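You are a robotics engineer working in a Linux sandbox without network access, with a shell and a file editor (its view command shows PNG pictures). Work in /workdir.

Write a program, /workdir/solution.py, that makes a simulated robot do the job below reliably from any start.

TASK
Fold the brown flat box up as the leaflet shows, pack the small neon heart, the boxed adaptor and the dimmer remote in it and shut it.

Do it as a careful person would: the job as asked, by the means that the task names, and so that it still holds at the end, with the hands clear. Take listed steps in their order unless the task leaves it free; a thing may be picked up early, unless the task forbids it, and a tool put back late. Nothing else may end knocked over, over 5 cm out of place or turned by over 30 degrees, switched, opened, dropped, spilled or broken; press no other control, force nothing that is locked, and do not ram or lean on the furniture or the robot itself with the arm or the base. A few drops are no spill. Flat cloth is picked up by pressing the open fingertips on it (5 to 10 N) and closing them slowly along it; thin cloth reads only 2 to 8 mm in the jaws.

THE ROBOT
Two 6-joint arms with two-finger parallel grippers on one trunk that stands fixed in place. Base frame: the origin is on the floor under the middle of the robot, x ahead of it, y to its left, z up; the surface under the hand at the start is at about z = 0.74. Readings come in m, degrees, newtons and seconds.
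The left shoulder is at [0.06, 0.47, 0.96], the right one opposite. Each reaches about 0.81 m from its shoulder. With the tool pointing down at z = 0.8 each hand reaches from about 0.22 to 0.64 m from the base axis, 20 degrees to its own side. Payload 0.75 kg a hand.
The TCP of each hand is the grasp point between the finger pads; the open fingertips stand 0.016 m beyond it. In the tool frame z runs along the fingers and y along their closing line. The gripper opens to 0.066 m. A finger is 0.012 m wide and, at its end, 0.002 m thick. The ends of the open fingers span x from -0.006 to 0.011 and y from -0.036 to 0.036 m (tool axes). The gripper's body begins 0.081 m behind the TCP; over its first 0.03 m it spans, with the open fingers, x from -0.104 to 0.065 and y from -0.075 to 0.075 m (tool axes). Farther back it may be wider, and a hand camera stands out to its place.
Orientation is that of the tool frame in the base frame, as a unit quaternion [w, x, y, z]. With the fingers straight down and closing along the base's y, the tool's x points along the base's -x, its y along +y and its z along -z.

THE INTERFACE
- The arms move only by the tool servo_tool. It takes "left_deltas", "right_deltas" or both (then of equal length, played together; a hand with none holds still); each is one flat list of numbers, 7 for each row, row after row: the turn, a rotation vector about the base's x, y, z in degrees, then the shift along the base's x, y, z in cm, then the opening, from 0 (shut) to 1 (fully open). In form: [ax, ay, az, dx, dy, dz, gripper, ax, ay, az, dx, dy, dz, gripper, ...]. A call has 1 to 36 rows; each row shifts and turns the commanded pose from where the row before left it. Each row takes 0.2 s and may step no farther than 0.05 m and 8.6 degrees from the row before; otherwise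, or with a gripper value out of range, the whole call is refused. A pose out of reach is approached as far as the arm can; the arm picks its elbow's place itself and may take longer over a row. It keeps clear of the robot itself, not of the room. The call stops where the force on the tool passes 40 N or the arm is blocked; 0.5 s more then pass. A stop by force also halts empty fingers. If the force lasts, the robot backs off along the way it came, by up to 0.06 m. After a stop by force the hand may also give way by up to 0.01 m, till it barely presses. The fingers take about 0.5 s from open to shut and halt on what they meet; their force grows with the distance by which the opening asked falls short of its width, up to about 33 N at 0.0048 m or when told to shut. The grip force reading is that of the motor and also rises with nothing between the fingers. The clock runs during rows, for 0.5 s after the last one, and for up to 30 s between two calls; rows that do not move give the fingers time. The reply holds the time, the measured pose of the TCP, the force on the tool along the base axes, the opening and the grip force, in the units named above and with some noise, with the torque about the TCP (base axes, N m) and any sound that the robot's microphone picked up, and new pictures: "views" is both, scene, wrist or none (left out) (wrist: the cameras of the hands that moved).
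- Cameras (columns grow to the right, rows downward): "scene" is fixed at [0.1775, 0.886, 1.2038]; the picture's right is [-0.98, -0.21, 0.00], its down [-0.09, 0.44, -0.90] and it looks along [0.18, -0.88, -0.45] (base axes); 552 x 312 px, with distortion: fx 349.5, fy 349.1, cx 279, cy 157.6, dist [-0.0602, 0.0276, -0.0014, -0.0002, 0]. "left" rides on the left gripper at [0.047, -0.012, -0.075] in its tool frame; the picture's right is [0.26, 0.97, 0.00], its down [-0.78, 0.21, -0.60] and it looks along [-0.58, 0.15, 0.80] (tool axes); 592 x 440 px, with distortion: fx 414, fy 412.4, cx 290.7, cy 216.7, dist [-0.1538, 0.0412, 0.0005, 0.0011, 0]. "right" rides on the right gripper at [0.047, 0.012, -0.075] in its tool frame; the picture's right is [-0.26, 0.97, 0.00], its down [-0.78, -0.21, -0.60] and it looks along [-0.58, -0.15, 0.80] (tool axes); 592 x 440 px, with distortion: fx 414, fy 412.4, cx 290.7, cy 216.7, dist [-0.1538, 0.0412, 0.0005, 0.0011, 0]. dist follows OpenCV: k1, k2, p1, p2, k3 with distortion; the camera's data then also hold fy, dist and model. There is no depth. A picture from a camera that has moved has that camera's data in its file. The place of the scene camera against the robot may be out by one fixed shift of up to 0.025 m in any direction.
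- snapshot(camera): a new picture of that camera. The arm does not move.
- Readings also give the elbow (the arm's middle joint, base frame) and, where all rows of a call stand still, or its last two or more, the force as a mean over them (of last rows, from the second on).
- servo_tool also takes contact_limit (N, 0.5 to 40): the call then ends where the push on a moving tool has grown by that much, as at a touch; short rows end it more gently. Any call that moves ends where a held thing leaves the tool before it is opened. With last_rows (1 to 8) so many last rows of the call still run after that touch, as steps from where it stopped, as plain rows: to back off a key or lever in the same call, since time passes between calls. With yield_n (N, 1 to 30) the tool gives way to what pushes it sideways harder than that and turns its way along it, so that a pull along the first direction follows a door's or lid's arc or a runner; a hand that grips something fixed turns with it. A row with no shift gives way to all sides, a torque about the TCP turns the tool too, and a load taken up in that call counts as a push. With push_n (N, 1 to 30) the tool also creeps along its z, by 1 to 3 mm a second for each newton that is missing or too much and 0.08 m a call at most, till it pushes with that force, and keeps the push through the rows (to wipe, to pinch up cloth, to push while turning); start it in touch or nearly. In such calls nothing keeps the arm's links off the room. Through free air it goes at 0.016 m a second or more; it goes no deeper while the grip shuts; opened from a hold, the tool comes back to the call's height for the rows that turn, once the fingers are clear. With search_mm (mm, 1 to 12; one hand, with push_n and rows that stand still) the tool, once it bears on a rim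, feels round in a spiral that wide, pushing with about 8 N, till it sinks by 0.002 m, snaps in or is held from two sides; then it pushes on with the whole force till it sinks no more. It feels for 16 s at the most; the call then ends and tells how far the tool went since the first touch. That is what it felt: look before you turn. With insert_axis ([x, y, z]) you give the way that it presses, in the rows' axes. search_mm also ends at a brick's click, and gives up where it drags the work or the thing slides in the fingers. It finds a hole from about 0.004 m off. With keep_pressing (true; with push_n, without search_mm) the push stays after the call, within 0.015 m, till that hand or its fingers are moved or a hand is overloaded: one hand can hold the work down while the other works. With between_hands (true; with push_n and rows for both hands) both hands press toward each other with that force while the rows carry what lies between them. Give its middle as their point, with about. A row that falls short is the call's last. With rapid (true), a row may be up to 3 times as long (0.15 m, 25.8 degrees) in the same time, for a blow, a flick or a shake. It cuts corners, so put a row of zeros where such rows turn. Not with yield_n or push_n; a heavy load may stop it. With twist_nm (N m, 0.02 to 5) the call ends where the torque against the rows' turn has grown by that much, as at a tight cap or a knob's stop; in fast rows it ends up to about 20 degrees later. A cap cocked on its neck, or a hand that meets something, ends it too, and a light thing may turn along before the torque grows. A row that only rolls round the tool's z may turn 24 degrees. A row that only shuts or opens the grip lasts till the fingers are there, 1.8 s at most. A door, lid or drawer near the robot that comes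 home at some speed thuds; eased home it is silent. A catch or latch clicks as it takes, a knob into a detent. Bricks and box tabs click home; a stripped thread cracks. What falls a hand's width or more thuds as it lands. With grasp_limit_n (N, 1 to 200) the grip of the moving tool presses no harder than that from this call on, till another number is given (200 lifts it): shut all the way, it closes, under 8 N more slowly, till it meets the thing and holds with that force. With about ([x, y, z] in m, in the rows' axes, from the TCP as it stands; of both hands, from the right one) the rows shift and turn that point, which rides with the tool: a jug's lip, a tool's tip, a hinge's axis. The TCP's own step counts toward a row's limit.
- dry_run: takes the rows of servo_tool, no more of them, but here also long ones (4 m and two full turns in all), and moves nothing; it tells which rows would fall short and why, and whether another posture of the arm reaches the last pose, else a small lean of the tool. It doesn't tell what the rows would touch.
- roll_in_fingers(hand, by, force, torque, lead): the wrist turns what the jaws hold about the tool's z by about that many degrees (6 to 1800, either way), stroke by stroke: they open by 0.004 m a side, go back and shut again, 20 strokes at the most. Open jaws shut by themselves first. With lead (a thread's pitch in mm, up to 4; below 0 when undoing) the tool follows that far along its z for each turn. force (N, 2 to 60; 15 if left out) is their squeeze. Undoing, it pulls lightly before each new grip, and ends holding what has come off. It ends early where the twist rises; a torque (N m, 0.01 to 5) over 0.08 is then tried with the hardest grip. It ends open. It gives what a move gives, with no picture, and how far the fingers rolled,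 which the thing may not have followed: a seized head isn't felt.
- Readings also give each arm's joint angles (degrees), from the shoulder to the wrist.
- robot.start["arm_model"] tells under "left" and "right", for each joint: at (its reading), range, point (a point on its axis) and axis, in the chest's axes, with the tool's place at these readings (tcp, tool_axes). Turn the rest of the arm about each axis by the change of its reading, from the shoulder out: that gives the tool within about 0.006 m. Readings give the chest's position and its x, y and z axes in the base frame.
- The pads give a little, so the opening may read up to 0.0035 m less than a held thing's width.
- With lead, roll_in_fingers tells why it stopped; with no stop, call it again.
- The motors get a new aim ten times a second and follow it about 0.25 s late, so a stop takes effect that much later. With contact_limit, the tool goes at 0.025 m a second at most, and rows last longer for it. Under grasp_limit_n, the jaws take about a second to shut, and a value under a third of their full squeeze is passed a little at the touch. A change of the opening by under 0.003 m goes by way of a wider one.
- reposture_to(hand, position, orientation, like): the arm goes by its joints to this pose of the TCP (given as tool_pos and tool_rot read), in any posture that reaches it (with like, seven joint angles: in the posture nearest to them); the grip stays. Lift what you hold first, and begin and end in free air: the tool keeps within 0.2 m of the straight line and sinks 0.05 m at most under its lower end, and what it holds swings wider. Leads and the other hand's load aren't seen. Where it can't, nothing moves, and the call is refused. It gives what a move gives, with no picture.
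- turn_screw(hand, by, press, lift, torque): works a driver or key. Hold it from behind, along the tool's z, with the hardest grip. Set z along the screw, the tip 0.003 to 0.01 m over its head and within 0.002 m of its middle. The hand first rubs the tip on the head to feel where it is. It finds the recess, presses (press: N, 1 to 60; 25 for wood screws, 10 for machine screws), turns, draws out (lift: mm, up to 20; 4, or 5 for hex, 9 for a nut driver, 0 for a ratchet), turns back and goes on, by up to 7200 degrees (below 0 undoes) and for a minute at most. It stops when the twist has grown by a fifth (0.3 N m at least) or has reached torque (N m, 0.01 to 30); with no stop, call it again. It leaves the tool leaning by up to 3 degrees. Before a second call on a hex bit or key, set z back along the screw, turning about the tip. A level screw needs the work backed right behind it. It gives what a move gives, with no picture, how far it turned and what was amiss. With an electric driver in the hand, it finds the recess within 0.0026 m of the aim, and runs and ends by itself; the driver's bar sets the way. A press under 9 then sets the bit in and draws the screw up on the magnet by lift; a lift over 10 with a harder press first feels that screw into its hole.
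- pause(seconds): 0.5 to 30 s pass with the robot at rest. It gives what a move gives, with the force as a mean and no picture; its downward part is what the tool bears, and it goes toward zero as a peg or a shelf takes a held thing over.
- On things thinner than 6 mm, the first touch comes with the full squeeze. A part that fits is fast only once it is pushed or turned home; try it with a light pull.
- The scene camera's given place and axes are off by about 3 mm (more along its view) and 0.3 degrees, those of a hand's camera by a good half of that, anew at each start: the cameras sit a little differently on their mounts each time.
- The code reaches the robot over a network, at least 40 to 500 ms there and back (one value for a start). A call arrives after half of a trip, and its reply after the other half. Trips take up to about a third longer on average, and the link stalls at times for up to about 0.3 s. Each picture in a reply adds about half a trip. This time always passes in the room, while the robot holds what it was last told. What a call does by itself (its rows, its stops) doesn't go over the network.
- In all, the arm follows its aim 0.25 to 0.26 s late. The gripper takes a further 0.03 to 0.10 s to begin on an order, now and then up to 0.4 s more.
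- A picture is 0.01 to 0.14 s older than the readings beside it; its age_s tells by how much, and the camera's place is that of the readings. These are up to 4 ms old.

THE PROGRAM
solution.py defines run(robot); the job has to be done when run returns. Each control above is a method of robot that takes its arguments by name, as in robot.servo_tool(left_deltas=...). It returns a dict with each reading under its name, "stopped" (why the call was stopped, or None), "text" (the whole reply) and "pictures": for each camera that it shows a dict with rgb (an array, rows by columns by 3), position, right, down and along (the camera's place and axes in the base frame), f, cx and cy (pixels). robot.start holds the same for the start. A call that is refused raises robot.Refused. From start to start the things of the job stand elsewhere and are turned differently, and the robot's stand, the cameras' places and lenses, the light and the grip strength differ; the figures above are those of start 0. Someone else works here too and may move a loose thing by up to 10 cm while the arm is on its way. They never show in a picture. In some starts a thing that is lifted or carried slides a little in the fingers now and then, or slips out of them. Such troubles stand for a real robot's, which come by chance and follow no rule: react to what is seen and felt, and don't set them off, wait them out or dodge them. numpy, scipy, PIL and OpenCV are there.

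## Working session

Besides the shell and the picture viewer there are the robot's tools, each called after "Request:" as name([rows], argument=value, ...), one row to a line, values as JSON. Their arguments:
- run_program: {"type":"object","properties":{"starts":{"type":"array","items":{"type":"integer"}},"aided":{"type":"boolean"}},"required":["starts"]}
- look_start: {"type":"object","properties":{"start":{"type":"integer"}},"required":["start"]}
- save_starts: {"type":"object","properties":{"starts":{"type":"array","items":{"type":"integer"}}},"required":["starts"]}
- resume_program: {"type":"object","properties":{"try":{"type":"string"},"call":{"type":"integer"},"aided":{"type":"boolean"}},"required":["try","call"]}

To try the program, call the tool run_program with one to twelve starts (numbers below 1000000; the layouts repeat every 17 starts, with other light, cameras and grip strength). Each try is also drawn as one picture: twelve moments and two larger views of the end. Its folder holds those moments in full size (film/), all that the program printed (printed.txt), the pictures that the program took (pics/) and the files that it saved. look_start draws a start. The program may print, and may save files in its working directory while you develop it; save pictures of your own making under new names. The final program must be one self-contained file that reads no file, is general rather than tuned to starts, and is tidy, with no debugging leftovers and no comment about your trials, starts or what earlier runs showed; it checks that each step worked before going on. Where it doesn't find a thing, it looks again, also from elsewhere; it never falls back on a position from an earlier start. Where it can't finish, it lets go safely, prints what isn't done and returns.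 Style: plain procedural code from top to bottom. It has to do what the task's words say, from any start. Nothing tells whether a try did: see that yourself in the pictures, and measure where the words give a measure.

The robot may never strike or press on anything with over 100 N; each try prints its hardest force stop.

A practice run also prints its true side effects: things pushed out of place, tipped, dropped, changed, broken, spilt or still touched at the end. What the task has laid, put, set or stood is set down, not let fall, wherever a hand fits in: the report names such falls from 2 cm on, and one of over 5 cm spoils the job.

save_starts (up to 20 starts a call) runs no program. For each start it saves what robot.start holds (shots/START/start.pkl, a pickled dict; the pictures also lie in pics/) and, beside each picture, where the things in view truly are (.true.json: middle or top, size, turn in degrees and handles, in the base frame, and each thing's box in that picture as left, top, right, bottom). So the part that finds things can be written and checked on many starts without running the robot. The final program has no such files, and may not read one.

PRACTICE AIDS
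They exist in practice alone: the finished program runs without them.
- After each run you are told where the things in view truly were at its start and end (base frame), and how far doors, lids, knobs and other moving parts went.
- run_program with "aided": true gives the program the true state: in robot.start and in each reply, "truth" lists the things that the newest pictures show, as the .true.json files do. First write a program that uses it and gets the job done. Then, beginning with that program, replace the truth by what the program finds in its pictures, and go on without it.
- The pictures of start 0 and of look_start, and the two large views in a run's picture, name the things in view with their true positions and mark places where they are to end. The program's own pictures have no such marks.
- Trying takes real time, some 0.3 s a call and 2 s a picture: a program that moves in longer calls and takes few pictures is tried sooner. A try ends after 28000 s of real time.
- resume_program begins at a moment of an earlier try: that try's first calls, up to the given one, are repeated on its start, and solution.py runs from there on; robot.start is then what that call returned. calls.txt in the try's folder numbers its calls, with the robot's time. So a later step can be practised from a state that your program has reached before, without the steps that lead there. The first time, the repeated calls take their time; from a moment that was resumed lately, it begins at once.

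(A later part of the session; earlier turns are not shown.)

```bash
cd /workdir; cat src/50_fold.py
```

```text
# ---------------------------------------------------------------- folding
# Card springs back to about 0.6 of the angle at which it was held, so each crease is bent well past its goal.

ACROSS, LENGTHWISE = (1, 0, 0), (0, 1, 0)
SIDES = ('side+', 'side-')
FRONT = ('front', 'top', 'inner')
FIRST_PLACE = (0.395, 0.23)
LEFT_CALIBRATION = [
    (0, 40, 200, DOWN, (1, 0, 0)), (90, 20, 110, DOWN, (1, 0, 0)), (-20, 120, 130, (0, -0.5, -1), (1, 0, 0)),
    (60, 90, 130, DOWN, (0, 1, 0)), (-40, 60, 150, (0.4, 0, -1), (0, 1, 0)), (0, 160, 180, DOWN, (-1, 0, 0)),
    (60, -60, 120, (0.2, -0.2, -1), (-1, 0.5, 0)), (-60, 40, 110, DOWN, (1, 0, 0))]
RIGHT_CALIBRATION = [
    (-20, -200, 190, (0, 0.25, -1), (-1, 0, 0)), (-60, -210, 110, (0, 0.1, -1), (-1, 0.3, 0)),
    (-60, -170, 130, (0, 0.3, -1), (0, 1, 0)), (0, -150, 170, (0, 0.8, -1), (1, 0, 0)),
    (40, -220, 110, (0, 0.2, -1), (-1, -0.4, 0))]
FRONT_VIEWS = [(-70, -110, 160, (0, 0.5, -1), LENGTHWISE), (-50, -170, 140, (0, 0.2, -1), (-1, 0, 0)),
               (-30, -120, 170, (0.4, 0.3, -1), (1, 1, 0))]
TRAY_VIEWS = [(-40, -105, 140, DOWN, (-1, 0, 0)), (-80, -60, 160, (0, 1, -1), (1, 1, 0))] + FRONT_VIEWS
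BACK_VIEWS = [(-40, 160, 140), (-70, 60, 180, (-0.3, 0, -1), LENGTHWISE), (0, 100, 220)]
LID_VIEWS = [(-50, 250, 260, DOWN, (1, 1, 0)), (-70, 280, 260, (0, -0.8, -1), LENGTHWISE), (-50, 180, 270),
             (30, 190, 280, (0.4, 0, -1), (0, -1, 0))]


def side_views(s):
    return [(12 + s * 90, 40, 140), (12 + s * 40, 60, 220), (s * 60, -40, 200, DOWN, (-1, 0, 0))]


def straddle(s):
    """Lift a low side a little: one fingertip presses on the floor, the other takes the side's edge,
    and the hand tips over the first."""
    name, hand = sided('side', s), 'left'
    theta, v = angle(name), 0 if s > 0 else -20
    flat, force = theta < 5, DOWN * (18 if s > 0 else 13)
    gap, level = min(66, 18 + 53.2 * cos(theta)), -2.8 if flat else -2
    # Tipping straight away from the shoulder would line the wrist up with the forearm, so the hand leans aside.
    shoulder = in_box(W[hand]['points'][0])
    bearing = np.degrees(np.arctan2(shoulder[1], s * (s * 100 - shoulder[0])))
    lean = np.copysign(max(0, 24 - abs(bearing)) / 1.45, bearing + 8)

    def inner_tip(place, tilt, jaws, ask=None, **options):
        axes = tool_axes(along(s * sin(tilt), 0, -cos(tilt)), along(*ACROSS))
        axes = turn(axes[:, 1], lean * np.clip(tilt / 30, 0, 1)) @ axes
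        return stop(place, axes, ask, **{'speed': 30, 'press': force, 'side': -s * jaws / 2, **options})

    def over(w, **options):
        return inner_tip(at(s * 88, v, w), level, gap, gap, press=None, **options)

    go(hand, over(80, speed=150, swing=True))
    settle(hand, over(max(18, 8 + 53.2 * sin(theta)), speed=150))
    work(hand, over(12, speed=60), over(1.5, speed=20))
    stay(hand)
    place = tip_pose(hand, -s * gap / 2)[0]
    work(hand, inner_tip(place, level, gap))
    if in_box(tip_pose(hand, -s * gap / 2)[0])[2] > 7:
        raise Trouble('a finger has landed on the side')
    touched(hand, -s * gap / 2, UP, at(0, 0, CARD - 0.3), 0.5)
    aim = level
    for _ in range(3 if flat else 0):
        tilt = np.degrees(np.arcsin(tip_pose(hand)[1][:, 2] @ along(s, 0, 0)))
        debug_note('tilt', tilt)
        if abs(tilt - level) < 0.2:
            break
        aim += level - tilt
        work(hand, inner_tip(place, aim, gap))
    work(hand, *[inner_tip(place, aim, gap - 5, gap - 14)] * 2, grasp_limit_n=9 if flat else 5)
    debug_note('caught', width(hand), in_box(tip_pose(hand, -s * width(hand) / 2)[0]), in_box(tip_pose(hand, s * width(hand) / 2)[0]))
    still = 0
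    for tilt in [11, 23, 35] + [46] * 10:
        jaws = width(hand)
        work(hand, inner_tip(place, tilt, jaws, max(0, jaws - 12), press=force if jaws > 32 else DOWN * 5),
             grasp_limit_n=16 if tilt > 40 and theta > 20 else 10)
        debug_note('|', tilt, width(hand), W['reading'][hand + '_finger_force'])
        still = still + 1 if tilt > 40 and abs(jaws - width(hand)) < 1.5 else 0
        if still > 3 or width(hand) < 6 or (theta < 20 and W['reading'][hand + '_finger_force'] < 1):
            break
    jaws = width(hand)
    stay(hand)
    place, wide = tip_pose(hand, -s * jaws / 2)[0], min(66, jaws + 25)
    go(hand, inner_tip(place, tilt, jaws, press=DOWN * 4), inner_tip(place, tilt, jaws + 5, jaws + 5, press=DOWN * 4),
       inner_tip(place, max(0, tilt - 30) if jaws > 20 else 0, wide, wide, speed=60, press=DOWN * 2),
       inner_tip(place + UP * 0.09, 0, wide, 66, speed=150, press=None), grasp_limit_n=200)


def pinch(hand, *stops, thickest=6):
    """Shut the jaws on card and make sure that it is between them."""
    work(hand, *stops, grasp_limit_n=200)
    holds_card(hand, thickest)


def holds_card(hand, thickest=6):
    debug_note('jaws', width(hand))
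    if not 0.7 < width(hand) < thickest:
        raise Trouble(f'the {hand} hand does not hold the card')


def overbend(s):
    """Pinch a half-raised side, lean it far in and hold it there."""
    theta = angle(sided('side', s))

    def wall(degrees, above=0, **options):
        tilt = max(degrees - 90, -12)
        return box_stop(s * (96.5 + 35 * cos(degrees)), 0, 1.5 + 35 * sin(degrees) + above,
                        (s * sin(tilt), 0, -cos(tilt)), **options)

    go('left', wall(theta, 70, gap=50, swing=True))
    settle('left', wall(theta, 35), 2)
    enter('left', wall(theta, speed=60))
    pinch('left', wall(max(theta, 78), gap=0, speed=25))
    carry(FIRST_PLACE)
    work('left', *[wall(a, speed=60) for a in np.linspace(max(theta, 78), 144, 8)[1:]])
    wait(7)
    go('left', *[wall(a, speed=60) for a in np.linspace(144, 85, 6)[1:]], wall(85, gap=30), wall(85, 70, gap=66))
    for kind in ('front ear', 'back ear'):
        expect(sided(kind, s), -2, 3)


def fold_side(s):
    name = sided('side', s)
    for _ in range(10):
        look('left', side_views(s), name)
        theta = angle(name)
        if theta > 81:
            return
        expect(name, theta, 30)
        if theta > 55:
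            overbend(s)
            expect(name, 85, 10)
        else:
            straddle(s)
            expect(name, theta + 25, 18)
    raise Trouble('a side does not stay up')


def pinch_side(s, v):
    """Take hold of a raised side with the left hand."""
    def wall(w, out=0, **options):
        return box_stop(s * (96.5 + out), v, w, DOWN, (s, 0, 0), **options)

    out = 35 * cos(angle(sided('side', s)))
    go('left', wall(120, out, gap=40, swing=True), wall(70, out))
    enter('left', wall(22, out, speed=60))
    pinch('left', wall(22, gap=0, speed=15))


def carry(goal):
    """Slide the box by the side that the left hand holds, till it stands square at the goal."""
    stay('left')
    (place, axes), (origin, box_axes) = tip_pose('left'), box_frame()
    work('left', stop(np.r_[goal, origin[2]] + (place - origin) @ box_axes, box_axes.T @ axes, speed=60))
    W['x'][POSE] = *goal, 0
    doubt(POSE, [0.005, 0.005, 0.03])


def release_side():
    stay('left')
    place, axes = tip_pose('left')
    go('left', stop(place + UP * 0.002, axes, 30), stop(place + UP * 0.11, axes))


def move_box(s, goal):
    for _ in range(4):
        shaken(sided('side', s), by=2)
        look('left', side_views(s))
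        if np.linalg.norm(W['x'][:2] - goal) < 0.009 and abs(W['x'][2]) < 0.07:
            return
        pinch_side(s, 0)
        carry(goal)
        release_side()
    raise Trouble('the box does not follow the hand')


def hold_down(u, v):
    """Keep the box from turning, with the right hand's fingertips on a panel that lies flat."""
    press_on('right', at(u, v, CARD), tool_axes(along(0, 0.56, -1), along(*ACROSS)), 12, 20)


def fold_ear(s, end):
    """Fold in the ear of the side s at the front (end -1) or back (end 1)."""
    name = sided('front ear' if end < 0 else 'back ear', s)

    def ear(degrees, w, out=0, **options):
        closing = s * end * cos(degrees), sin(degrees), 0
        return box_stop(s * (96.5 + out - 44 * sin(degrees)), end * (78.3 + 44 * cos(degrees)), w, DOWN, closing, **options)

    look('left', BACK_VIEWS if end > 0 else side_views(s))
    begin = max(0, angle(name))
    out = 40 * cos(angle(sided('side', s)))
    go('left', ear(begin, 150, out, gap=44, swing=True))
    hold_down(*((-s * 50, -12) if end > 0 else (-s * 70, -178)))
    settle('left', ear(begin, 68, out), 3)
    enter('left', ear(begin, 22, out, speed=60))
    pinch('left', ear(begin, 22, gap=0, speed=15))
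    expect(name, 50, 35)
    work('left', *[ear(a, 22, speed=80) for a in np.linspace(begin, 148, 14)[1:]])
    wait(6)
    holds_card('left')
    work('left', *[ear(a, 22, speed=80) for a in np.linspace(148, 86, 6)[1:]], ear(86, 24, gap=25))
    go('left', ear(86, 70), ear(86, 130, gap=66))
    lift_off('right')
    expect(name, 86, 2)
    shaken(sided('side', s), by=2)


def finger(which, u, v, w, tilt, gap, push=(0, 0), **options):
    """A waypoint for one fingertip (-1 the nearer to the front, 1 the farther) of a hand that closes lengthwise
    and points towards the back. push is a force and its angle below the level."""
    press = push[0] * along(0, cos(push[1]), -sin(push[1]))
    return box_stop(u, v, w, (0, sin(tilt), -cos(tilt)), LENGTHWISE, gap=gap, side=which * gap / 2, press=press, **options)


def raise_front():
    """Get a finger under the front wall, stand it up and break the crease along its top."""
    def shovel(v, w, **options):
        return finger(-1, -35, v, w, 45, 66, **options)

    look('left', side_views(-1))
    pinch_side(-1, 40)
    held = tip_pose('left')
    go('right', shovel(-250, 110, swing=True), shovel(-225, 55))
    if angle('front') < 25:
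        work('left', stop(held[0] + UP * 0.038, held[1], speed=50))
        holds_card('left')
        go('right', shovel(-180, 12, speed=60), shovel(-160, 12, speed=60))
        work('left', stop(held[0] + UP * 0.001, held[1], speed=50))
    expect('front', 45, 20)
    expect('top', 35, 20)
    work('right', shovel(-148, 32, speed=40), shovel(-134, 53, speed=40), shovel(-107, 69, speed=40),
         shovel(-80, 74, speed=40, push=(3, 0)))
    work('right', shovel(-66, 70, speed=20, push=(10, 30)), shovel(-59, 59, speed=20, push=(10, 70)),
         shovel(-58, 47, speed=20, push=(10, 100)))
    wait(4)
    debug_tell('front held')
    go('right', shovel(-66, 72, speed=60), shovel(-95, 85, speed=80), shovel(-190, 85), shovel(-240, 110))
    release_side()
    shaken(*SIDES, by=3)
    look('right', FRONT_VIEWS, 'front', 'top')
    if angle('front') < 35 or angle('top') < 35:
        raise Trouble('the front wall does not stay bent')


def front_grip(pitch, w, **options):
    """A waypoint for jaws on the doubled front wall, with the box tipped forward by some degrees."""
    return box_stop(10, -81.7 + 3.5 * cos(pitch) - w * sin(pitch), w * cos(pitch) + 3.5 * sin(pitch),
                    (0, sin(pitch), -cos(pitch)), LENGTHWISE, **options)


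def roll_front():
    """With the left hand holding the box, roll the inner wall over the ears and down against the front wall."""
    def over(v, w, tilt, gap=60, **options):
        return finger(1, 10, v, w, tilt, gap, **options)

    def before(v, w, tilt, **options):
        return finger(-1, 10, v, w, tilt, 66, **options)

    look('left', side_views(-1))
    pinch_side(-1, 45)
    look('right', FRONT_VIEWS)
    if angle('front') < 82:
        W['clicks'] = 0
    if angle('top') + angle('inner') < 88:
        way = [over(-150, 87, 15), over(-110, 87, 15, speed=60), over(-58, 83, 12, speed=50), over(-41, 73, 10, speed=40, push=(2, 40))]
    else:
        way = [before(-150, 27, 52), before(-100, 28, 52, speed=50), before(-83, 32, 52, speed=30), over(-40, 68, 38, 54, speed=30)]
    go('right', over(-190, 130, 15, swing=True), way[0])
    for name in FRONT:
        expect(name, 55, 15)
    work('right', *way[1:], over(-35, 51, 6, 54, speed=40, push=(2, 90)))
    debug_tell('b')
    work('right', over(-39, 34, 3, 51, speed=20, push=(2, 120)), over(-50, 22, 2, 38, speed=20, push=(2, 130)))
    debug_tell('d')
    work('right', over(-62, 17, 2, 25, speed=20))


def squeeze_front():
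    """Squeeze the doubled wall shut; where the tabs drag on the floor, ease off and squeeze again."""
    for _ in range(4):
        work('right', front_grip(2, 16, gap=min(25, width('right') + 5), speed=20), *[front_grip(2, 16, gap=0, speed=15)] * 2)
        debug_note('jaws', width('right'))
        if width('right') < 9.5:
            break
    if not 6.5 < width('right') < 11:
        raise Trouble('the inner wall does not come down')


def seat_tabs():
    """Press on the ridge of the doubled wall while the right hand eases its grip, so that the tabs click home."""
    release_side()
    for name in (*FRONT, 'front ear+', 'front ear-', *SIDES):
        expect(name, {'top': 73, 'inner': 106}.get(name, 89.5), 1.5)
    for _ in range(3):
        look('left', side_views(-1))
        press_on('left', at(-80, -77, 58), tool_axes(along(0.12, -0.16, -1), along(*ACROSS)), 14, 4, height=30)
        debug_tell('pressed')
        if in_box(tip_pose('left')[0])[2] > 52:
            set_jaws('right', 14)
            wait(1)
            debug_tell('eased')
            if not W['clicks']:
                set_jaws('right', 0)
        lift_off('left', height=30)
        go('left', box_stop(-85, 40, 130, DOWN, ACROSS))
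        if W['clicks']:
            break
    set_jaws('right', 30)
    lift_off('right', height=110)


def lock_front():
    roll_front()
    squeeze_front()
    debug_tell('f')
    seat_tabs()
    expect('top', 90, 2)
    expect('inner', 89, 2)
    expect('front', 75, 15)
    look('right', FRONT_VIEWS, 'front')
    if angle('front') < 82 or not W['clicks']:
        expect('top', 55, 10)
        expect('inner', 55, 15)
        raise Trouble('the tabs have not clicked home')
    expect('front', 89.5, 1)


def raise_back():
    """Tip the box by its front wall, get a finger under the lid's end and swing it up."""
    def under(v, w, slope=45, gap=66, **options):
        return box_stop(0, v, w, (0, -cos(slope), -sin(slope)), (0, sin(slope), -cos(slope)), gap=gap, side=gap / 2, **options)

    def arc(degrees, radius=196, **options):
        return under(81.7 + radius * cos(degrees), radius * sin(degrees), max(45, degrees - 20), 66 if degrees < 60 else 40, **options)

    look('right', TRAY_VIEWS)
    go('left', under(385, 150, swing=True))
    if angle('back') < 12:
        go('right', front_grip(3, 130, gap=30, swing=True))
        settle('right', front_grip(3, 70), 2)
        enter('right', front_grip(2, 28, speed=60))
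        pinch('right', front_grip(2, 28, gap=0, speed=15), thickest=13)
        work('right', front_grip(15, 28, speed=20))
        holds_card('right', 13)
    go('left', under(365, 55), under(322, 12, speed=60), under(300, 12, speed=60))
    if angle('back') < 12:
        work('right', front_grip(1, 28, speed=25))
        go('right', front_grip(1, 28, gap=30), front_grip(1, 110))
    hold_down(-10, 10)
    expect('back', 35, 18)
    expect('lid', 10, 12)
    work('left', *[arc(a, 215 - 0.4 * min(a, 50), speed=90) for a in range(12, 103, 10)])
    wait(6)
    debug_tell('back held')
    go('left', *[arc(a, speed=120) for a in (85, 70, 55, 48)], arc(48, 290))
    look('left', LID_VIEWS, 'back', 'lid')
    if angle('back') + angle('lid') < 32:
        raise Trouble('the back wall does not stay up')


def either_way(hand, path):
    """The way round (1 or -1) in which a hand can follow a path with its jaws."""
    for flip in (-1, 1):
        try:
            plan(hand, path(flip))
            return flip
        except Trouble:
            pass
    raise Trouble(f'the {hand} hand cannot reach round the lid')


def bend_wing(s):
    """Take a flat wing from the lid's end and turn it in."""
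    name = sided('wing', s)
    begin = angle(name)

    def wing(degrees, flip, away=0, **options):
        frames = folded({name: degrees})
        axes = frames[name][0]
        pointing = -cos(12) * axes[:, 1] - s * sin(12) * axes[:, 0]
        return stop(on(frames, name, s * 122, 245, 1.5) - away * MM * pointing, tool_axes(pointing, flip * axes[:, 2]), **options)

    flip = either_way('left', lambda way: [wing(begin, way, 100, swing=True)] + [wing(a, way) for a in np.linspace(begin, 137, 10)])
    go('left', wing(begin, flip, 100, gap=60, swing=True), wing(begin, flip, 50))
    enter('left', wing(begin, flip, speed=60))
    pinch('left', wing(begin, flip, gap=0, speed=15))
    expect(name, 60, 25)
    work('left', *[wing(a, flip, speed=80) for a in np.linspace(begin, 132, 14)[1:]])
    wait(4)
    go('left', *[wing(a, flip, speed=80) for a in np.linspace(132, 74, 6)[1:]], wing(74, flip, gap=20),
       wing(74, flip, 70), wing(74, flip, 100, gap=66))


def squeeze_wing(s):
    """Close the jaws over the crease of a standing wing, so that it lies almost back on the lid."""
    name = sided('wing', s)
    begin = angle(name)

    def crease(degrees, flip, slack, away=0, **options):
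        frames = folded({name: degrees})
        lid, wing = on(frames, 'lid', s * 66, 250, 0), on(frames, name, s * 118, 250, 0)
        pointing = -frames['lid'][0][:, 1]
        return stop((lid + wing) / 2 - away * MM * pointing, tool_axes(pointing, flip * (lid - wing)),
                    np.linalg.norm(lid - wing) / MM + slack, **options)

    flip = either_way('left', lambda way: [crease(begin, way, 30, 110, swing=True)] + [crease(a, way, 6) for a in np.linspace(begin, 160, 10)])
    go('left', crease(begin, flip, 30, 110, swing=True), crease(begin, flip, 30, 90))
    enter('left', crease(begin, flip, 30, speed=60))
    expect(name, 86, 15)
    work('left', *[crease(a, flip, 4.5, speed=30) for a in np.linspace(begin, 160, 9)])
    wait(6)
    debug_tell('squeezed %.1f' % width('left'))
    go('left', *[crease(a, flip, 12, speed=60) for a in np.linspace(160, 90, 5)[1:]], crease(90, flip, 30), crease(90, flip, 30, 110))


def hold_floor():
    """Have the right hand keep the box still while the lid is worked on."""
    if not W['right']['press'].any():
        look('right', TRAY_VIEWS)
        hold_down(-10, 10)


def fold_wing(s):
    name = sided('wing', s)
    hold_floor()
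    for _ in range(6):
        shaken('back', 'lid')
        look('left', LID_VIEWS, 'back', 'lid', name)
        if angle(name) > 83:
            return
        if angle(name) < 55:
            bend_wing(s)
        else:
            squeeze_wing(s)
    raise Trouble('a wing does not stay up')


def fold_flap():
    """Bend the flap only so far that it will press against the front wall from inside and keep the lid shut."""
    def edge(back, degrees, depth=20, **options):
        frames = folded({'back': back, 'flap': degrees})
        axes = frames['flap'][0]
        return stop(on(frames, 'flap', 0, 333 - depth, 1.5), tool_axes(-axes[:, 1], -axes[:, 2]), **options)

    hold_floor()
    for _ in range(3):
        shaken('back', 'lid')
        look('left', LID_VIEWS, 'back', 'lid', 'flap')
        back, begin = angle('back'), angle('flap')
        if begin > 40:
            lift_off('right')
            return
        go('left', edge(back, begin, -80, gap=60, swing=True), edge(back, begin, -20))
        enter('left', edge(back, begin, speed=60))
        pinch('left', edge(back, begin, gap=0, speed=15))
        expect('flap', 45, 20)
        work('left', *[edge(back + (30 - back) * t, begin + (90 - begin) * t, speed=80) for t in np.linspace(0, 1, 12)[1:]])
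        wait(4)
        go('left', *[edge(30 + 15 * t, 90 - 38 * t, speed=80) for t in np.linspace(0, 1, 6)[1:]],
           edge(45, 52, gap=30), edge(45, 52, -60))
    raise Trouble('the flap does not stay bent')
```

```bash
cd /workdir; cat src/70_shut.py dev/k2.py dev/debug.py dev/build.py dev/ed.py dev/vt.py dev/fake.py dev/fake_hooks.py; cat dev/lg
```

```text
# ---------------------------------------------------------------- shutting

SHUT_VIEWS = [(-60, -140, 190, (0, 0.3, -1), (-1, 1, 0)), (-20, -130, 220, (0.4, 0, -1), (-1, 0, 0)),
              (-50, -170, 210, (0.4, 0.6, -1), (-1, 1, 0))]
LOW_VIEWS = [(-40, -130, 110, (0, 1, -1), (-1, 1, 0)), (-60, -120, 150, (0, 0.3, -1), (-1, 1, 0))] + SHUT_VIEWS


def behind(v, w=50, tilt=43, **options):
    """A waypoint for the left hand's lower fingertip behind the back wall; the upper one then leans on the lid."""
    return box_stop(0, v, w, (0, -sin(tilt), -cos(tilt)), (0, cos(tilt), -sin(tilt)), gap=66, side=33, **options)


def stand_back_wall():
    """With the right hand against the front wall, push the back wall upright and keep it so."""
    def block(v, w, **options):
        return box_stop(0, v, w, (0, 1, -1), gap=66, **options)

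    shaken('back', 'lid')
    look('left', LID_VIEWS, 'back', 'lid')
    look('right', TRAY_VIEWS)
    go('left', behind(310, 130, 58, swing=True), behind(290, 60, 58))
    go('right', block(-125, 95, swing=True), block(-95, 42, speed=60))
    work('right', block(-86, 42, speed=20))
    work('left', behind(200, 44, 58, speed=80), behind(130, speed=60), behind(83, speed=30, press=along(0, -1, 0) * 3))
    wait(5)
    debug_tell('behind')
    go('right', block(-115, 60, speed=60), block(-170, 170))
    expect('back', 89, 3)
    expect('lid', 50, 15)
    shaken('flap')


def on_lid(lid, tilt, **options):
    """A waypoint for the right hand's farther fingertip on the lid, near its flap."""
    place = on(folded({'back': 90, 'lid': lid}), 'lid', 0, 258, 0)
    return stop(place, tool_axes(along(0, sin(tilt), -cos(tilt)), along(*LENGTHWISE)), 32, side=16, **options)


def tuck_flap():
    """Bend the flap in with one finger while the other brings the lid down, till the flap is behind the front wall."""
    def on_flap(lid, flap, tilt, gap, away=0, beyond=0, **options):
        place = on(folded({'back': 90, 'lid': lid, 'flap': flap}), 'flap', 0, 315.5, -away) + beyond * MM * along(0, 1, 0)
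        return stop(place, tool_axes(along(0, sin(tilt), -cos(tilt)), along(*LENGTHWISE)), gap, side=-gap / 2, **options)

    lid, flap = angle('lid'), angle('flap')
    go('right', on_flap(lid, flap, 30, 50, 40, swing=True))
    settle('right', on_flap(lid, flap, 30, 50, 15), 2)
    work('right', on_flap(lid + 1, flap, 30, 50, speed=30),
         *[on_flap(lid + (60 - lid) * t, flap + (112 - flap) * t, 30 + 12 * t, 50 - 18 * t, beyond=11 * t, speed=30)
           for t in np.linspace(0, 1, 6)[1:]])
    debug_tell('bent')
    work('right', on_flap(68, 112, 43, 32, beyond=11, speed=40), on_flap(83, 110, 44, 32, beyond=11, speed=40))
    debug_tell('in')
    work('right', on_lid(85, 25, speed=30), on_lid(85, 8, speed=30))
    debug_tell('let')


def press_lid(seconds):
    work('right', on_lid(92, 8, speed=25), on_lid(92, 8, speed=25, press=DOWN * 8))
    wait(seconds)
    lift_off('right')


def look_at_lid():
    expect('lid', 72, 14)
    expect('flap', 70, 22)
    look('right', LOW_VIEWS)
    return angle('lid')


def shut_box():
    stand_back_wall()
    for _ in range(4):
        look('right', SHUT_VIEWS, 'lid', 'flap')
        tuck_flap()
        press_lid(0.5)
        if look_at_lid() > 76:
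            break
    else:
        raise Trouble('the flap does not go in')
    go('right', on_lid(60, 8, swing=True))
    press_lid(4)
    go('left', behind(110, 60), behind(150, 140))
    wait(3)
    shaken('back')
    if look_at_lid() < 84:
        raise Trouble('the lid does not stay shut')
def run(robot):
    begin(robot)
    stage = W.get('stage', 0)
    def at_stage(n, tag):
        if stage < n:
            W['stage'] = n - 1; checkpoint('%d' % (n - 1)); log('>>', tag); return True
    try:
        if at_stage(1, 'find'):
            find_blank(); drag_blank()
            calibrate('left', LEFT_CALIBRATION)
        if at_stage(2, 'sides'):
            attempt(fold_side, 1)
            attempt(move_box, 1, (0.395, 0.23))
            attempt(fold_side, -1)
            attempt(move_box, -1, (0.36, 0.23))
            park('left')
            calibrate('right', RIGHT_CALIBRATION)
            for x, y in ((0.4, -0.1), (0.42, -0.26)):
                go('right', stop([x, y, 0.97], tool_axes([0, 0.1, -1], [-1, 0, 0]), 66, swing=True)); take_picture('right')
            for name in ('small neon heart', 'boxed adaptor', 'dimmer remote'):
                if name in DBG['truth']:
                    c = np.array(DBG['truth'][name]['centre']); d = unit(c - [0.06, -0.47, c[2]])
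                    try: go('right', stop(c + UP * 0.08 - d * 0.07, tool_axes(DOWN + d * 0.1, np.cross(UP, d)), 66, swing=True)); take_picture('right')
                    except Trouble: pass
            park('right')
        if at_stage(3, 'ears'):
            attempt(fold_ear, 1, -1); attempt(fold_ear, -1, -1)
        if at_stage(4, 'front'):
            attempt(raise_front)
            attempt(move_box, -1, (0.35, 0.09))
        if at_stage(5, 'lock'):
            attempt(lock_front)
        if at_stage(6, 'back ears'):
            attempt(fold_ear, 1, 1); attempt(fold_ear, -1, 1)
        if at_stage(7, 'back'):
            attempt(raise_back)
        if at_stage(8, 'wings'):
            attempt(fold_wing, 1); attempt(fold_wing, -1); attempt(fold_flap)
        if at_stage(9, 'pack'):
            pass
        if at_stage(10, 'shut'):
            attempt(shut_box)
        at_stage(11, 'end'); tell('end')
    except Trouble as t: print('gave up', t)


import pickle, base64, zlib, time
np.set_printoptions(precision=1, suppress=True, linewidth=200)
DBG = {'calls': 0, 'truth': {}, 'truth_now': {}, 'loud': False, 'notes': [], 'fits': []}
SHORT = {'left side': 'side-', 'right side': 'side+', 'front wall': 'front', 'back wall': 'back', 'wall top': 'top', 'inner wall': 'inner',
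         'left front ear': 'front ear-', 'right front ear': 'front ear+', 'left back ear': 'back ear-', 'right back ear': 'back ear+',
         'lid': 'lid', 'lid flap': 'flap', 'left lid wing': 'wing-', 'right lid wing': 'wing+'}


def wrap(robot):
    def proxy(name):
        def call(**k):
            if name != 'dry_run':
                DBG['calls'] += 1
            r = getattr(robot, name)(**k)
            if 'truth' in r:
                DBG['truth_now'] = things(r)
                DBG['truth'].update(things(r))
            return r
        return staticmethod(call)
    if 'truth' in robot.start:
        DBG['truth'].update(things(robot.start))
    return type('R', (), dict({n: proxy(n) for n in ('servo_tool', 'snapshot', 'pause', 'dry_run', 'reposture_to')}, start=robot.start, Refused=robot.Refused))


def things(r):
    t = r['truth']
    t = t['things'] if isinstance(t, dict) else t
    return {SHORT.get(a['name'].replace('brown flat box ', ''), a['name']): a for a in t}


def log(*a):
    with open('log.txt', 'a') as f:
        print(*a, file=f)


def debug_note(*a):
    DBG['notes'] += ['%.1f' % v if isinstance(v, float) else str(v) for v in a]


def flush():
    if DBG['notes']: log('   ', *DBG['notes'])
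    DBG['notes'] = []


def debug_call(h):
    r = W['reading']
    p, A = tip_pose(h)
    g, B, _ = forward(h, W[h]['goal'] + W['x'][ZEROS[h]])
    R = box_frame()[1].T
    s = '#%d t%.0f %s %s e%s F%s w%.1f N%.0f' % (DBG['calls'], r['clock'], h[0], in_box(p), R @ (p - g - B @ TIP) * 1000, (R @ r[h + '_force']).round(0), width(h), r[h + '_finger_force'])
    extra = ' '.join(l for l in r['text'].split('\n') if not l.startswith(('left_', 'right_', 'clock', 'chest', 'left joints', 'right joints')))
    s += ' ' + re.sub(r'stops so far: \d+, the hardest at \d+ N', '', extra)
    with open('moves.txt', 'a') as f:
        print(s, file=f)
    if DBG['loud'] or r['stopped'] or 'heard' in r['text'] or 'out of reach' in r['text']:
        flush(); log(s[:260])


def state():
    return {k: v if k != 'reading' else {a: b for a, b in v.items() if a != 'pictures'} for k, v in W.items() if k != 'robot'}


def debug_picture(picture):
    with open('pic_%03d.pkl' % DBG['calls'], 'wb') as f:
        pickle.dump(dict(picture=picture, W=state(), truth=DBG['truth_now']), f)


def short(k):
    return k.replace('ont ear', 'e').replace('ack ear', 'e')


def tell(tag='', cam='scene'):
    if not DBG['truth']: return
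    W['robot'].snapshot(camera=cam); flush()
    t = DBG['truth_now']; b = t.get('brown flat box')
    log('T%d' % DBG['calls'], tag, b and (*b['centre'], b['yaw'], b['tilt']), ' '.join('%s=%.0f' % (short(k), v['now']) for k, v in sorted(t.items()) if abs(v.get('now', 0)) > 2))


def debug_look(names):
    flush(); t = DBG['truth_now']; b = t.get('brown flat box'); x = W['x']
    s = 'L%d t%.0f (%.3f %.3f %.0f)' % (DBG['calls'], W['reading']['clock'], x[0], x[1], np.degrees(x[2]))
    if b: s += ' e(%.0f %.0f %.0f)' % ((x[0] - b['centre'][0]) * 1000, (x[1] - b['centre'][1]) * 1000, np.degrees(x[2]) - b['yaw'])
    for k in CREASES:
        if k in names or k in t and abs(t[k]['now'] - angle(k)) > 5:
            s += ' %s=%.0f' % (short(k), angle(k)) + ('/%.0f' % t[k]['now'] if k in t else '')
    log(s, *DBG['fits']); DBG['fits'] = []


def checkpoint(tag):
    flush(); log('== %s %d t%.0f' % (tag, DBG['calls'], W['reading']['clock']))
    with open('ck_%s.pkl' % tag, 'wb') as f:
        pickle.dump((state(), DBG['calls']), f)


def restore(robot):
    old, DBG['calls'] = pickle.loads(zlib.decompress(base64.b64decode(RESUME)))
    W.update(old); W['robot'] = wrap(robot); DBG['truth'] = {'x': 0} if 'truth' in robot.start else {}


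def debug_fit(picture, n, share, x):
    DBG['fits'].append('%s%d:%.2f' % (picture['hand'][0], n, share))


_print = print
def print(*a, file=None, **k):
    if file is None: flush(); log('!!%d' % DBG['calls'], *a, *DBG['fits']); DBG['fits'] = []
    _print(*a, file=file, **k)


def begin(robot):
    if RESUME: return restore(robot)
    W.update(robot=wrap(robot), reading=robot.start, clicks=0)
    set_up_estimate(); set_up_arms(robot.start)


debug_tell = tell
"""build.py main.py [checkpoint.pkl | pic_NNN.pkl]: dev build of solution.py"""
import sys, glob, base64, zlib, pickle
t = ''.join(open(f).read() for f in sorted(glob.glob('src/[1-8]*.py'))) + open('dev/debug.py').read()
if len(sys.argv) > 2:
    c = pickle.load(open(sys.argv[2], 'rb'))
    s, n = (c['W'], int(sys.argv[2].split('_')[-1][:-4])) if isinstance(c, dict) else c
    t += 'RESUME = %r\n' % base64.b64encode(zlib.compress(pickle.dumps((s, n)))).decode(); print('resume at call', n)
else: t += 'RESUME = None\n'
t += open(sys.argv[1]).read()
open('solution.py', 'w').write(t); compile(t, 's', 'exec')

def sub(f,a,b,n=1):
    t=open(f).read(); assert t.count(a)>=1,(f,a)
    if n==1: assert t.count(a)==1,(f,a,t.count(a))
    open(f,'w').write(t.replace(a,b))
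def between(f,a,b,new):
    t=open(f).read(); i=t.index(a); j=t.index(b,i) if b else len(t); open(f,'w').write(t[:i]+new+t[j:])
A='src/30_arms.py';E='src/40_see.py';L='src/45_look.py';F='src/50_fold.py';P='src/60_pack.py';S='src/70_shut.py';R='src/90_run.py'
"""offline vision helpers"""
import pickle,glob,sys,time,warnings
warnings.simplefilter('ignore')
exec(''.join(open(f).read() for f in sorted(glob.glob('/workdir/src/[1-8]*.py'))))
np.set_printoptions(precision=1,suppress=True,linewidth=200)
LAST={}
def debug_fit(picture,n,share,x): LAST.update(n=n,share=share,x=x)
OLD=['front','top','inner','back','lid','flap','side+','front ear+','back ear+','wing+','side-','front ear-','back ear-','wing-']
def load(f):
    d=pickle.load(open(f,'rb')); W.clear(); W.update(d['W'])
    if len(W['x'])!=SIZE:
        x=np.zeros(SIZE);P=np.eye(SIZE)*1e-8;x[:28]=W['x'][:28];P[:28,:28]=W['P'][:28,:28]
        for i,n in enumerate(OLD): x[ANGLE[n]]=W['x'][28+i]
        W['x'],W['P']=x,P
        st=pickle.load(open('/workdir/shots/4/start.pkl','rb'))
        for h in HANDS: W[h]['white']=table_colour(st['pictures'][h])
    t=d['truth'] or {}; xt=W['x'].copy(); b=t.get('brown flat box')
    if b: xt[:3]=b['centre'][0],b['centre'][1],np.radians(b['yaw'])
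    for k,v in t.items():
        if k in ANGLE: xt[ANGLE[k]]=np.radians(v['now'])
    return develop(d['picture']),xt,t
def draw(picture,x,text=''):
    im=picture['rgb'].copy(); im[picture['card']==0]//=2
    place,view,_=camera_pose(picture,x); pts,_,_=silhouette(x,place); px,seen=project(picture,place,view,pts)
    for p in px[seen]: cv2.circle(im,tuple((p*8).astype(int)),10,(0,0,255),-1,cv2.LINE_AA,3)
    cv2.putText(im,text,(4,430),0,0.8,(255,255,0),2); return im
def montage(ims,cols,sc):
    ims=[cv2.resize(i,None,fx=sc,fy=sc,interpolation=cv2.INTER_AREA) for i in ims]
    while len(ims)%cols: ims.append(ims[0]*0)
    cv2.imwrite('/workdir/tmp/a.png',np.vstack([np.hstack(ims[i:i+cols]) for i in range(0,len(ims),cols)])[...,::-1])
"""Runs solution.py against an ideal arm and drawn pictures, to catch planning errors. fake.py [start]"""
import sys, pickle, os, json, glob, numpy as np, traceback, cv2
G = {}; exec(compile(open('/workdir/solution.py').read(), 'solution.py', 'exec'), G)
os.makedirs('/workdir/tmp/fake', exist_ok=True); os.chdir('/workdir/tmp/fake'); os.system('rm -f *')
W = G['W']; S = {'t': 0, 'calls': 0, 'pics': 0}; n = sys.argv[1] if len(sys.argv) > 1 else 4
start = pickle.load(open('/workdir/shots/%s/start.pkl' % n, 'rb'))
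T = {t['name']: t for f in glob.glob('/workdir/shots/%s/pics/*.true.json' % n) for t in json.load(open(f))['things']}
B = T['brown flat box']; JAWS = {'w': 0.002}
def reading():
    r = dict(W['reading'], stopped=None, text='heard: click', clock=S['t']); r.pop('truth', None)
    if not S.get('click'): r['text'] = ''
    for h in G['HANDS']:
        q = W[h]['goal']; p, A, _ = G['forward'](h, q); x, y, z, w = G['Rotation'].from_matrix(A).as_quat()
        r.update({h + '_tool_pos': p, h + '_tool_rot': [w, x, y, z], h + '_joint angles': np.insert(np.degrees(q), 2, 0),
                  h + '_gripper_width': max(JAWS['w'], W[h]['grip'] * 0.066), h + '_finger_force': 5.0, h + '_force': np.zeros(3)})
    return r
def drawn(hand):
    x = W['x'].copy()
    if np.allclose(x[:3], (0.38, 0.17, 0)): x[:3] = *B['centre'][:2], np.radians(B['yaw'])
    pic = dict(start['pictures'][hand], hand=hand, q=W[hand]['goal']); place, view, _ = G['camera_pose'](pic, x)
    rgb = np.zeros((440, 592, 3), 'u1'); rgb[:] = W[hand]['white'] - 8
    px = np.stack(np.meshgrid(np.arange(0.5, 592, 2), np.arange(0.5, 440, 2)), -1).reshape(-1, 1, 2)
    ab = cv2.undistortPoints(px, np.array([[pic['f'], 0, pic['cx']], [0, pic['fy'], pic['cy']], [0, 0, 1]]), np.array(pic['dist']))[:, 0]
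    hit = G['hits_box'](G['panel_frames'](x), place, place + np.c_[ab, np.ones(len(ab))] @ view.T * 0.1).reshape(220, 296)
    a = cv2.resize(hit.astype('f4'), (592, 440))[..., None]
    pic['rgb'] = (rgb * (1 - a) + a * (W[hand]['white'] * (0.78, 0.67, 0.53) - 8)).astype('u1'); return pic
class R:
    Refused = Exception
    start = start
    def servo_tool(**k):
        S['t'] += 0.7 + 0.2 * len(k.get('left_deltas') or k['right_deltas']) / 7; S['calls'] += 1
        return reading()
    def snapshot(camera):
        S['pics'] += 1; return dict(reading(), pictures={camera: drawn(camera)} if camera != 'scene' else {})
    def pause(seconds): S['t'] += seconds; return reading()
G['debug_note'] = lambda *a: None
if os.path.exists('/workdir/dev/fake_hooks.py'): exec(open('/workdir/dev/fake_hooks.py').read())
try: G['run'](R)
except Exception: print(traceback.format_exc()[-900:])
os.system('cut -c1-170 log.txt'); print('fake', S)
G['debug_tell'] = lambda *a: None
def hook(name, after):
    f = G[name]
    def g(*a, **k):
        r = f(*a, **k); after(*a); return r
    G[name] = g
def setx(**k):
    for n, v in k.items(): W['x'][G['ANGLE'][n]] = np.radians(v)
hook('press_on', lambda *a: W.update(clicks=W['clicks'] + 2))
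hook('roll_front', lambda: JAWS.update(w=0.0083)); hook('lock_front', lambda: JAWS.update(w=0.002))
_e = G['expect']
def expect(n, d, s):
    _e(n, d, s)
    if (n, d) in {('top', 35): 0, ('lid', 72): 0, ('flap', 70): 0, ('back', 35): 0, ('lid', 10): 0, ('flap', 45): 0}: setx(**{n: {35: 45, 72: 90, 70: 89, 10: 4, 45: 52}[d]})
    if n[:4] == 'wing' and d == 60: setx(**{n: 74})
    if d == 75: setx(**{n: 89})
G['expect'] = expect
HANDPTS = np.array([(x, y, z) for x, y, z in [(0.005, s * g, 0.016 - d) for s in (-1, 1) for d, g in ((0, .034), (.03, .04), (.06, .05))] +
    [(x, y, z) for x in (-.104, -.05, 0, .065) for y in (-.075, 0, .075) for z in (-.081, -.11) if x > -.06 or y == 0]])
def clearance(h, q):
    p, A, _ = G['forward'](h, q); pts = p + HANDPTS @ A.T; best = (pts[:, 2].min() - 0.74, 'table')
    for name, (M, s) in G['panel_frames'](W['x']).items():
        n, l = G['FACES'][name]; d = (((pts - s) @ M) @ n.T - l).max(1).min(); best = min(best, (d, name))
    return best
_sw = G['swinging']
def swinging(h, q, point, least):
    path = _sw(h, q, point, least); qs = [a + (b - a) * t for a, b in zip([q] + path, path) for t in (0.33, 0.66, 1)]
    c = min(clearance(h, k) for k in qs)
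    if c[0] < 0.022: G['log']('   SWING %s close to %s %.0f mm in' % (h, c[1], c[0] * 1000), [f.name for f in traceback.extract_stack()[-7:-3]], G['in_box'](point['place']))
    return path
G['swinging'] = swinging
#!/bin/bash
# lg run [from-pattern] [lines]
for d in runs/$1*; do echo "--- $d"; sed -n "/${2:-.}/,\$p" $d/log.txt | sed 's/approached as far as the arm can//; s/(the readings are from after the stop)//; s/the commanded pose is now the measured one//; s/Once more, because//' | cut -c1-${4:-200} | head -${3:-70}; done
```

```bash
cd /workdir; dev/lg 062 "== 7" 60; ls runs/062_start5 | head -50; sed -n '/^#34[4-9]\|^#3[5-9][0-9]/p' runs/062_start5/moves.txt | cut -c1-150 | head -60
```

```text
--- runs/062_start5
== 7 344 t649
>> wings
L346 t650 (0.354 0.071 -1) e(7 2 0) back=41/41 lid=5/5 wing+=-0 l209:0.99
    jaws 2.0
L354 t673 (0.353 0.070 -1) e(6 1 0) back=41/41 lid=3/3 wing+=75 l213:1.00
#357 t684 l [ 72.7 202.2 125.9] e[5.5 1.5 5.5] F[-1.  0.  1.] w20.7 N3 stopped in row 17 (left hand): the held thing left the tool; 
T360 squeezed 17.2 (0.342, 0.065, 0.741, 0.0, 0) back=38 be+=85 be-=87 front=90 inner=92 lid=4 side+=89 side-=90 top=87 wing+=142
L363 t699 (0.344 0.064 3) e(7 2 0) back=40/41 lid=5/4 wing+=82 l193:0.99
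T368 squeezed 17.5 (0.332, 0.059, 0.742, 8.0, 0) back=42 be+=86 be-=87 front=90 fre+=90 inner=92 side+=89 side-=90 top=87 wing+=103
L371 t723 (0.339 0.060 8) e(7 2 1) back=42/43 lid=5/4 wing+=82 l193:0.99
#374 t735 l [ 73.3 197.5 130.9] e[6.  0.6 7. ] F[-1. -1. -0.] w19.5 N1 stopped in row 17 (left hand): the held thing left the tool; 
T377 squeezed 16.8 (0.337, 0.06, 0.742, 10.0, 0) back=42 be+=86 be-=87 front=90 inner=92 lid=4 side+=89 side-=90 top=87 wing+=147
L380 t750 (0.346 0.062 10) e(8 1 0) back=42/42 lid=6/5 wing+=86 l196:0.99
L382 t751 (0.345 0.062 10) e(7 1 -0) back=41/42 lid=6/5 wing-=0 l214:1.00
#384 t756 l [-128.   213.9  136.7] e[-6.  18.  18.8] F[-2.  2. -1.] w60.1 N0 left hand out of reach, : row 3 (row 3: the arm can't take that pose from this posture; short by 0.009 m and 1.0 degrees)
!!384  the left hand was stopped (out of reach)
L392 t771 (0.345 0.061 10) e(7 0 1) r134:0.99
L399 t784 (0.347 0.064 10) e(8 1 0) back=40/41 lid=6 wing-=0 l216:0.99
    jaws 2.0
L407 t810 (0.346 0.066 10) e(7 2 0) back=42/41 lid=-0 flap=0/-6 wing-=74 l197:0.98
#409 t817 l [-84.7 266.6 184.1] e[-1.5 67.9 61. ] F[-0.  1.  1.] w65.9 N0 left hand out of reach, : row 1 (row 1: the arm would meet the robot's body; short by 0.011 m and 0.0 degrees)
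!!409  the left hand was stopped (out of reach)
L419 t836 (0.346 0.065 10) e(6 1 0) flap=0/-6 r138:0.99
L426 t850 (0.347 0.068 10) e(7 3 -0) back=41/40 lid=-0 flap=0/-6 wing-=75 l206:1.00
#427 t856 l [-82.  280.4 191.5] e[ 1.3 12.4 10.6] F[1. 1. 0.] w65.9 N0 left hand out of reach, : row 25 (row 25: the arm would meet the robot's body; short by 0.017 m and 1.0 degrees)
!!427 gave up the left hand was stopped (out of reach)
calls.txt
ck_4.pkl
ck_5.pkl
ck_6.pkl
ck_7.pkl
film
film.png
log.txt
moves.txt
pic_250.pkl
pic_255.pkl
pic_269.pkl
pic_284.pkl
pic_287.pkl
pic_306.pkl
pic_323.pkl
pic_344.pkl
pic_346.pkl
pic_354.pkl
pic_363.pkl
pic_371.pkl
pic_380.pkl
pic_382.pkl
pic_392.pkl
pic_399.pkl
pic_407.pkl
pic_419.pkl
pic_426.pkl
pics
printed.txt
solution.py
#345 t650 l [-48.8 250.1 256.4] e[ 1.2  0.1 -3.6] F[-2.  0.  0.] w65.5 N0 
#347 t654 l [129.1 233.4 143.8] e[-3.3  1.3 -7.1] F[ 1. -0.  1.] w59.7 N0 
#348 t655 l [120.3 200.7 114.4] e[-1.7  2.5 -1.3] F[ 1. -0.  2.] w59.7 N0 
#349 t657 l [120.2 200.1 114.1] e[-1.8  1.9 -1.5] F[1. 1. 3.] w2.0 N33 
#350 t662 l [ 73.3 182.1 132.7] e[ 1.  -0.1  1.7] F[ 7. -3. -6.] w2.0 N33 
#352 t671 l [108.2 230.4 224.7] e[ 2.  -0.4  4.8] F[ 1.  0. -2.] w65.5 N0 
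#353 t673 l [-51.  251.5 265. ] e[-1.   1.5  5. ] F[ 3. -0.  2.] w65.5 N0 
#355 t678 l [ 82.5 259.1 180. ] e[-0.7 -0.8 -8.6] F[0. 1. 1.] w65.5 N0 
#356 t680 l [ 82.5 195.  125.8] e[-0.7 -0.7  0.3] F[ 1. -0.  2.] w65.5 N0 
#357 t684 l [ 72.7 202.2 125.9] e[5.5 1.5 5.5] F[-1.  0.  1.] w20.7 N3 stopped in row 17 (left hand): the held thing left the tool; the commanded pose
#358 t685 l [ 72.5 203.8 120.9] e[5.3 3.1 0.5] F[1. 4. 3.] w17.5 N3 
#361 t695 l [ 84.9 275.3 207.9] e[5.  1.6 4.9] F[ 0. -0. -2.] w65.9 N0 
#362 t699 l [-51.2 248.3 260.8] e[-1.2 -1.7  0.8] F[ 2. -1.  0.] w65.9 N0 
#364 t703 l [ 80.  256.9 185.7] e[-1.6 -0.4 -5.1] F[ 0. -0.  2.] w65.9 N0 
#365 t705 l [ 82.  194.7 124.8] e[ 0.5  0.4 -1.7] F[1. 0. 1.] w65.9 N0 
#366 t709 l [ 72.9 199.6 126.1] e[ 5.6 -0.   4.9] F[ 3. -1. -1.] w17.5 N2 
#369 t720 l [ 84.4 271.9 208.8] e[4.6 0.7 3.6] F[ 0.  0. -2.] w65.9 N0 
#370 t723 l [-51.3 247.8 263.7] e[-1.3 -2.2  3.7] F[ 0.  0. -2.] w65.9 N0 
#372 t728 l [ 82.  254.1 186.8] e[ 0.4  1.2 -8. ] F[-0.  0.  2.] w65.9 N0 
#373 t730 l [ 79.1 191.4 128.3] e[-2.5  0.  -0.7] F[-2.  1.  1.] w65.9 N0 
#374 t735 l [ 73.3 197.5 130.9] e[6.  0.6 7. ] F[-1. -1. -0.] w19.5 N1 stopped in row 17 (left hand): the held thing left the tool; the commanded pose
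#375 t736 l [ 72.  199.4 122.7] e[ 4.7  2.6 -1.2] F[0. 1. 4.] w17.2 N2 
#378 t746 l [ 83.7 263.9 215.3] e[ 3.8 -2.4  5.7] F[-0.  0. -2.] w65.9 N0 
#379 t750 l [-50.  250.2 260.9] e[-0.   0.2  0.9] F[ 0.  0. -2.] w65.9 N0 
#381 t751 l [-49.2 249.6 259.6] e[ 0.8 -0.4 -0.3] F[ 2. -2.  2.] w65.9 N0 
#383 t755 l [-137.3  229.7  151.9] e[-5.   0.8 -2.2] F[-0. -2.  2.] w60.1 N0 
#384 t756 l [-128.   213.9  136.7] e[-6.  18.  18.8] F[-2.  2. -1.] w60.1 N0 left hand out of reach, approached as far as the arm can: row 3 (row 3: t
#385 t757 l [-125.7  211.7  138.3] e[ 2.3 -2.1  1.6] F[-1.  1. -1.] w65.9 N0 
#386 t759 l [-142.3  261.3  202.7] e[ 2.1 -4.8  7.7] F[ 0.  1. -2.] w65.9 N0 
#387 t761 l [ 49.6 353.3 235.9] e[ 2.4 -1.8 -4.6] F[-2. -0. -1.] w65.9 N0 
#388 t762 r [13.9 34.2 26.5] e[11.1 12.8 21.5] F[ 1.  0. -3.] w34.3 N0 
#389 t764 r [  8.3   5.2 116.6] e[12.3 22.1 41.6] F[ 4.  4. -1.] w34.3 N0 
#390 t768 r [ -66.2 -302.9  252.5] e[ 2.7  1.8 12.1] F[3. 1. 0.] w65.9 N0 
#391 t771 r [ -40.  -107.3  130.7] e[-0.  -2.3 -9.3] F[-3. -3. -0.] w65.9 N0 
#393 t778 r [-10.1  10.2 100.5] e[-0.1  0.2 -2.5] F[-2. -4.  0.] w20.3 N0 
#394 t779 r [-13.5   7.6  19.7] e[-3.5 -2.4 -1.3] F[-0.  1.  1.] w20.3 N0 
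#395 t780 r [-10.1  10.9  21.5] e[-0.1  1.   0.5] F[-4. -3.  1.] w20.3 N0 
#396 t782 r [-8.2 12.8  4.8] e[1.8 2.9 4.8] F[-5. -5.  5.] w20.3 N1 
#397 t783 r [-7.8 12.9  4.4] e[ 0.4  0.1 -0.3] F[-2. -1. 20.] w20.3 N0 
#398 t784 l [-51.6 252.  262.7] e[-1.6  1.9  2.8] F[ 1. -0.  0.] w65.9 N0 
```

```bash
cd /workdir; grep -n "def \(wing\|squeeze\|vpinch\|flap\|hold\)" dev/steps_052.py; sed -n '/^def wing/,/^def shut/p' dev/steps_052.py | head -120
```

```text
162:def hold_front():
171:def flap_pose(back, lid, flap, depth=20, **k):
177:def hold_floor():
192:def wing(s, top=132):
206:def squeeze_wing(s, top=160):
220:def flap(low=30, top=90):
def wing(s, top=132):
    name = 'wing' + '-+'[s > 0]; back, lid = angle('back'), angle('lid')
    def pose(a, flip, off=0, **k):
        f = folded(**{'back': back, 'lid': lid, name: a}); M = f[name][0]
        z = -(cos(12) * M[:, 1] + s * sin(12) * M[:, 0])
        return stop(on(f, name, s * 122, 245, 1.5) - off * MM * z, T(z, flip * M[:, 2]), **k)
    for flip in (-1, 1):
        try: plan('left', [pose(0, flip, 100, swing=True)] + [pose(a, flip) for a in np.linspace(0, top + 5, 10)]); break
        except Trouble: pass
    go('left', pose(0, flip, 100, gap=60, swing=True), pose(0, flip, 50)); go('left', pose(0, flip, speed=60))
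    go('left', pose(0, flip, gap=0, speed=15), free=False); w = width('left')
    go('left', *[pose(a, flip, speed=80) for a in np.linspace(0, top, 14)[1:]], free=False); wait(5); tell('wing held w%.1f' % (w * 1000))
    go('left', *[pose(a, flip, speed=80) for a in np.linspace(top, 76, 6)[1:]], pose(76, flip, gap=20), pose(76, flip, 70), pose(76, flip, 100, gap=66))
    look(name + ' rest', 'left')
def squeeze_wing(s, top=160):
    name = 'wing' + '-+'[s > 0]; back, lid, theta = angle('back'), angle('lid'), angle(name)
    def pose(a, flip, extra=0, off=0, leg=26, **k):
        f = folded(**{'back': back, 'lid': lid, name: a})
        p, q = on(f, 'lid', s * (92.2 - leg), 250, 0), on(f, name, s * (92.2 + leg), 250, 0)
        z = -f['lid'][0][:, 1]
        return stop((p + q) / 2 - off * MM * z, T(z, flip * (p - q)), np.clip(np.linalg.norm(p - q) / MM + extra, 0, 66), **k)
    for flip in (-1, 1):
        try: plan('left', [pose(theta, flip, 30, 110, swing=True)] + [pose(a, flip) for a in np.linspace(theta, top, 10)]); break
        except Trouble: pass
    go('left', pose(theta, flip, 30, 110, swing=True), pose(theta, flip, 30, 90)); go('left', pose(theta, flip, 30, speed=60))
    go('left', *[pose(a, flip, 6, speed=30) for a in np.linspace(theta, top, 9)], free=False); wait(6); tell('vw w%.1f' % (width('left') * 1000))
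    go('left', *[pose(a, flip, 12, speed=60) for a in np.linspace(top, 90, 5)[1:]], pose(90, flip, 30), pose(90, flip, 30, 110))
    look(name + ' rest', 'left')
def flap(low=30, top=90):
    back, lid = angle('back'), angle('lid')
    go('left', flap_pose(back, lid, 0, -80, gap=60, swing=True), flap_pose(back, lid, 0, -20)); go('left', flap_pose(back, lid, 0, speed=60))
    go('left', flap_pose(back, lid, 0, gap=0, speed=15), free=False)
    go('left', *[flap_pose(back + (low - back) * t, lid, top * t, speed=80) for t in np.linspace(0, 1, 12)[1:]], free=False); wait(4); tell('flap held')
    go('left', *[flap_pose(low + (45 - low) * t, lid, top + (52 - top) * t, speed=80) for t in np.linspace(0, 1, 6)[1:]], flap_pose(45, lid, 52, gap=30), flap_pose(45, lid, 52, -60))
    rise('left', 1.05); look('flap rest', 'left')
def v_pose(back, lid, theta, extra=0, off=0, leg=30, **k):
    f = folded(back=back, lid=lid, flap=theta)
    a, b = on(f, 'lid', 0, 287.5 - leg, 0), on(f, 'flap', 0, 287.5 + leg, 0)
    z = unit(f['flap'][0][:, 1] - f['lid'][0][:, 1])
    return stop((a + b) / 2 - off * MM * z, T(z, a - b), np.clip(np.linalg.norm(a - b) / MM + extra, 0, 66), **k)
def shut():
```

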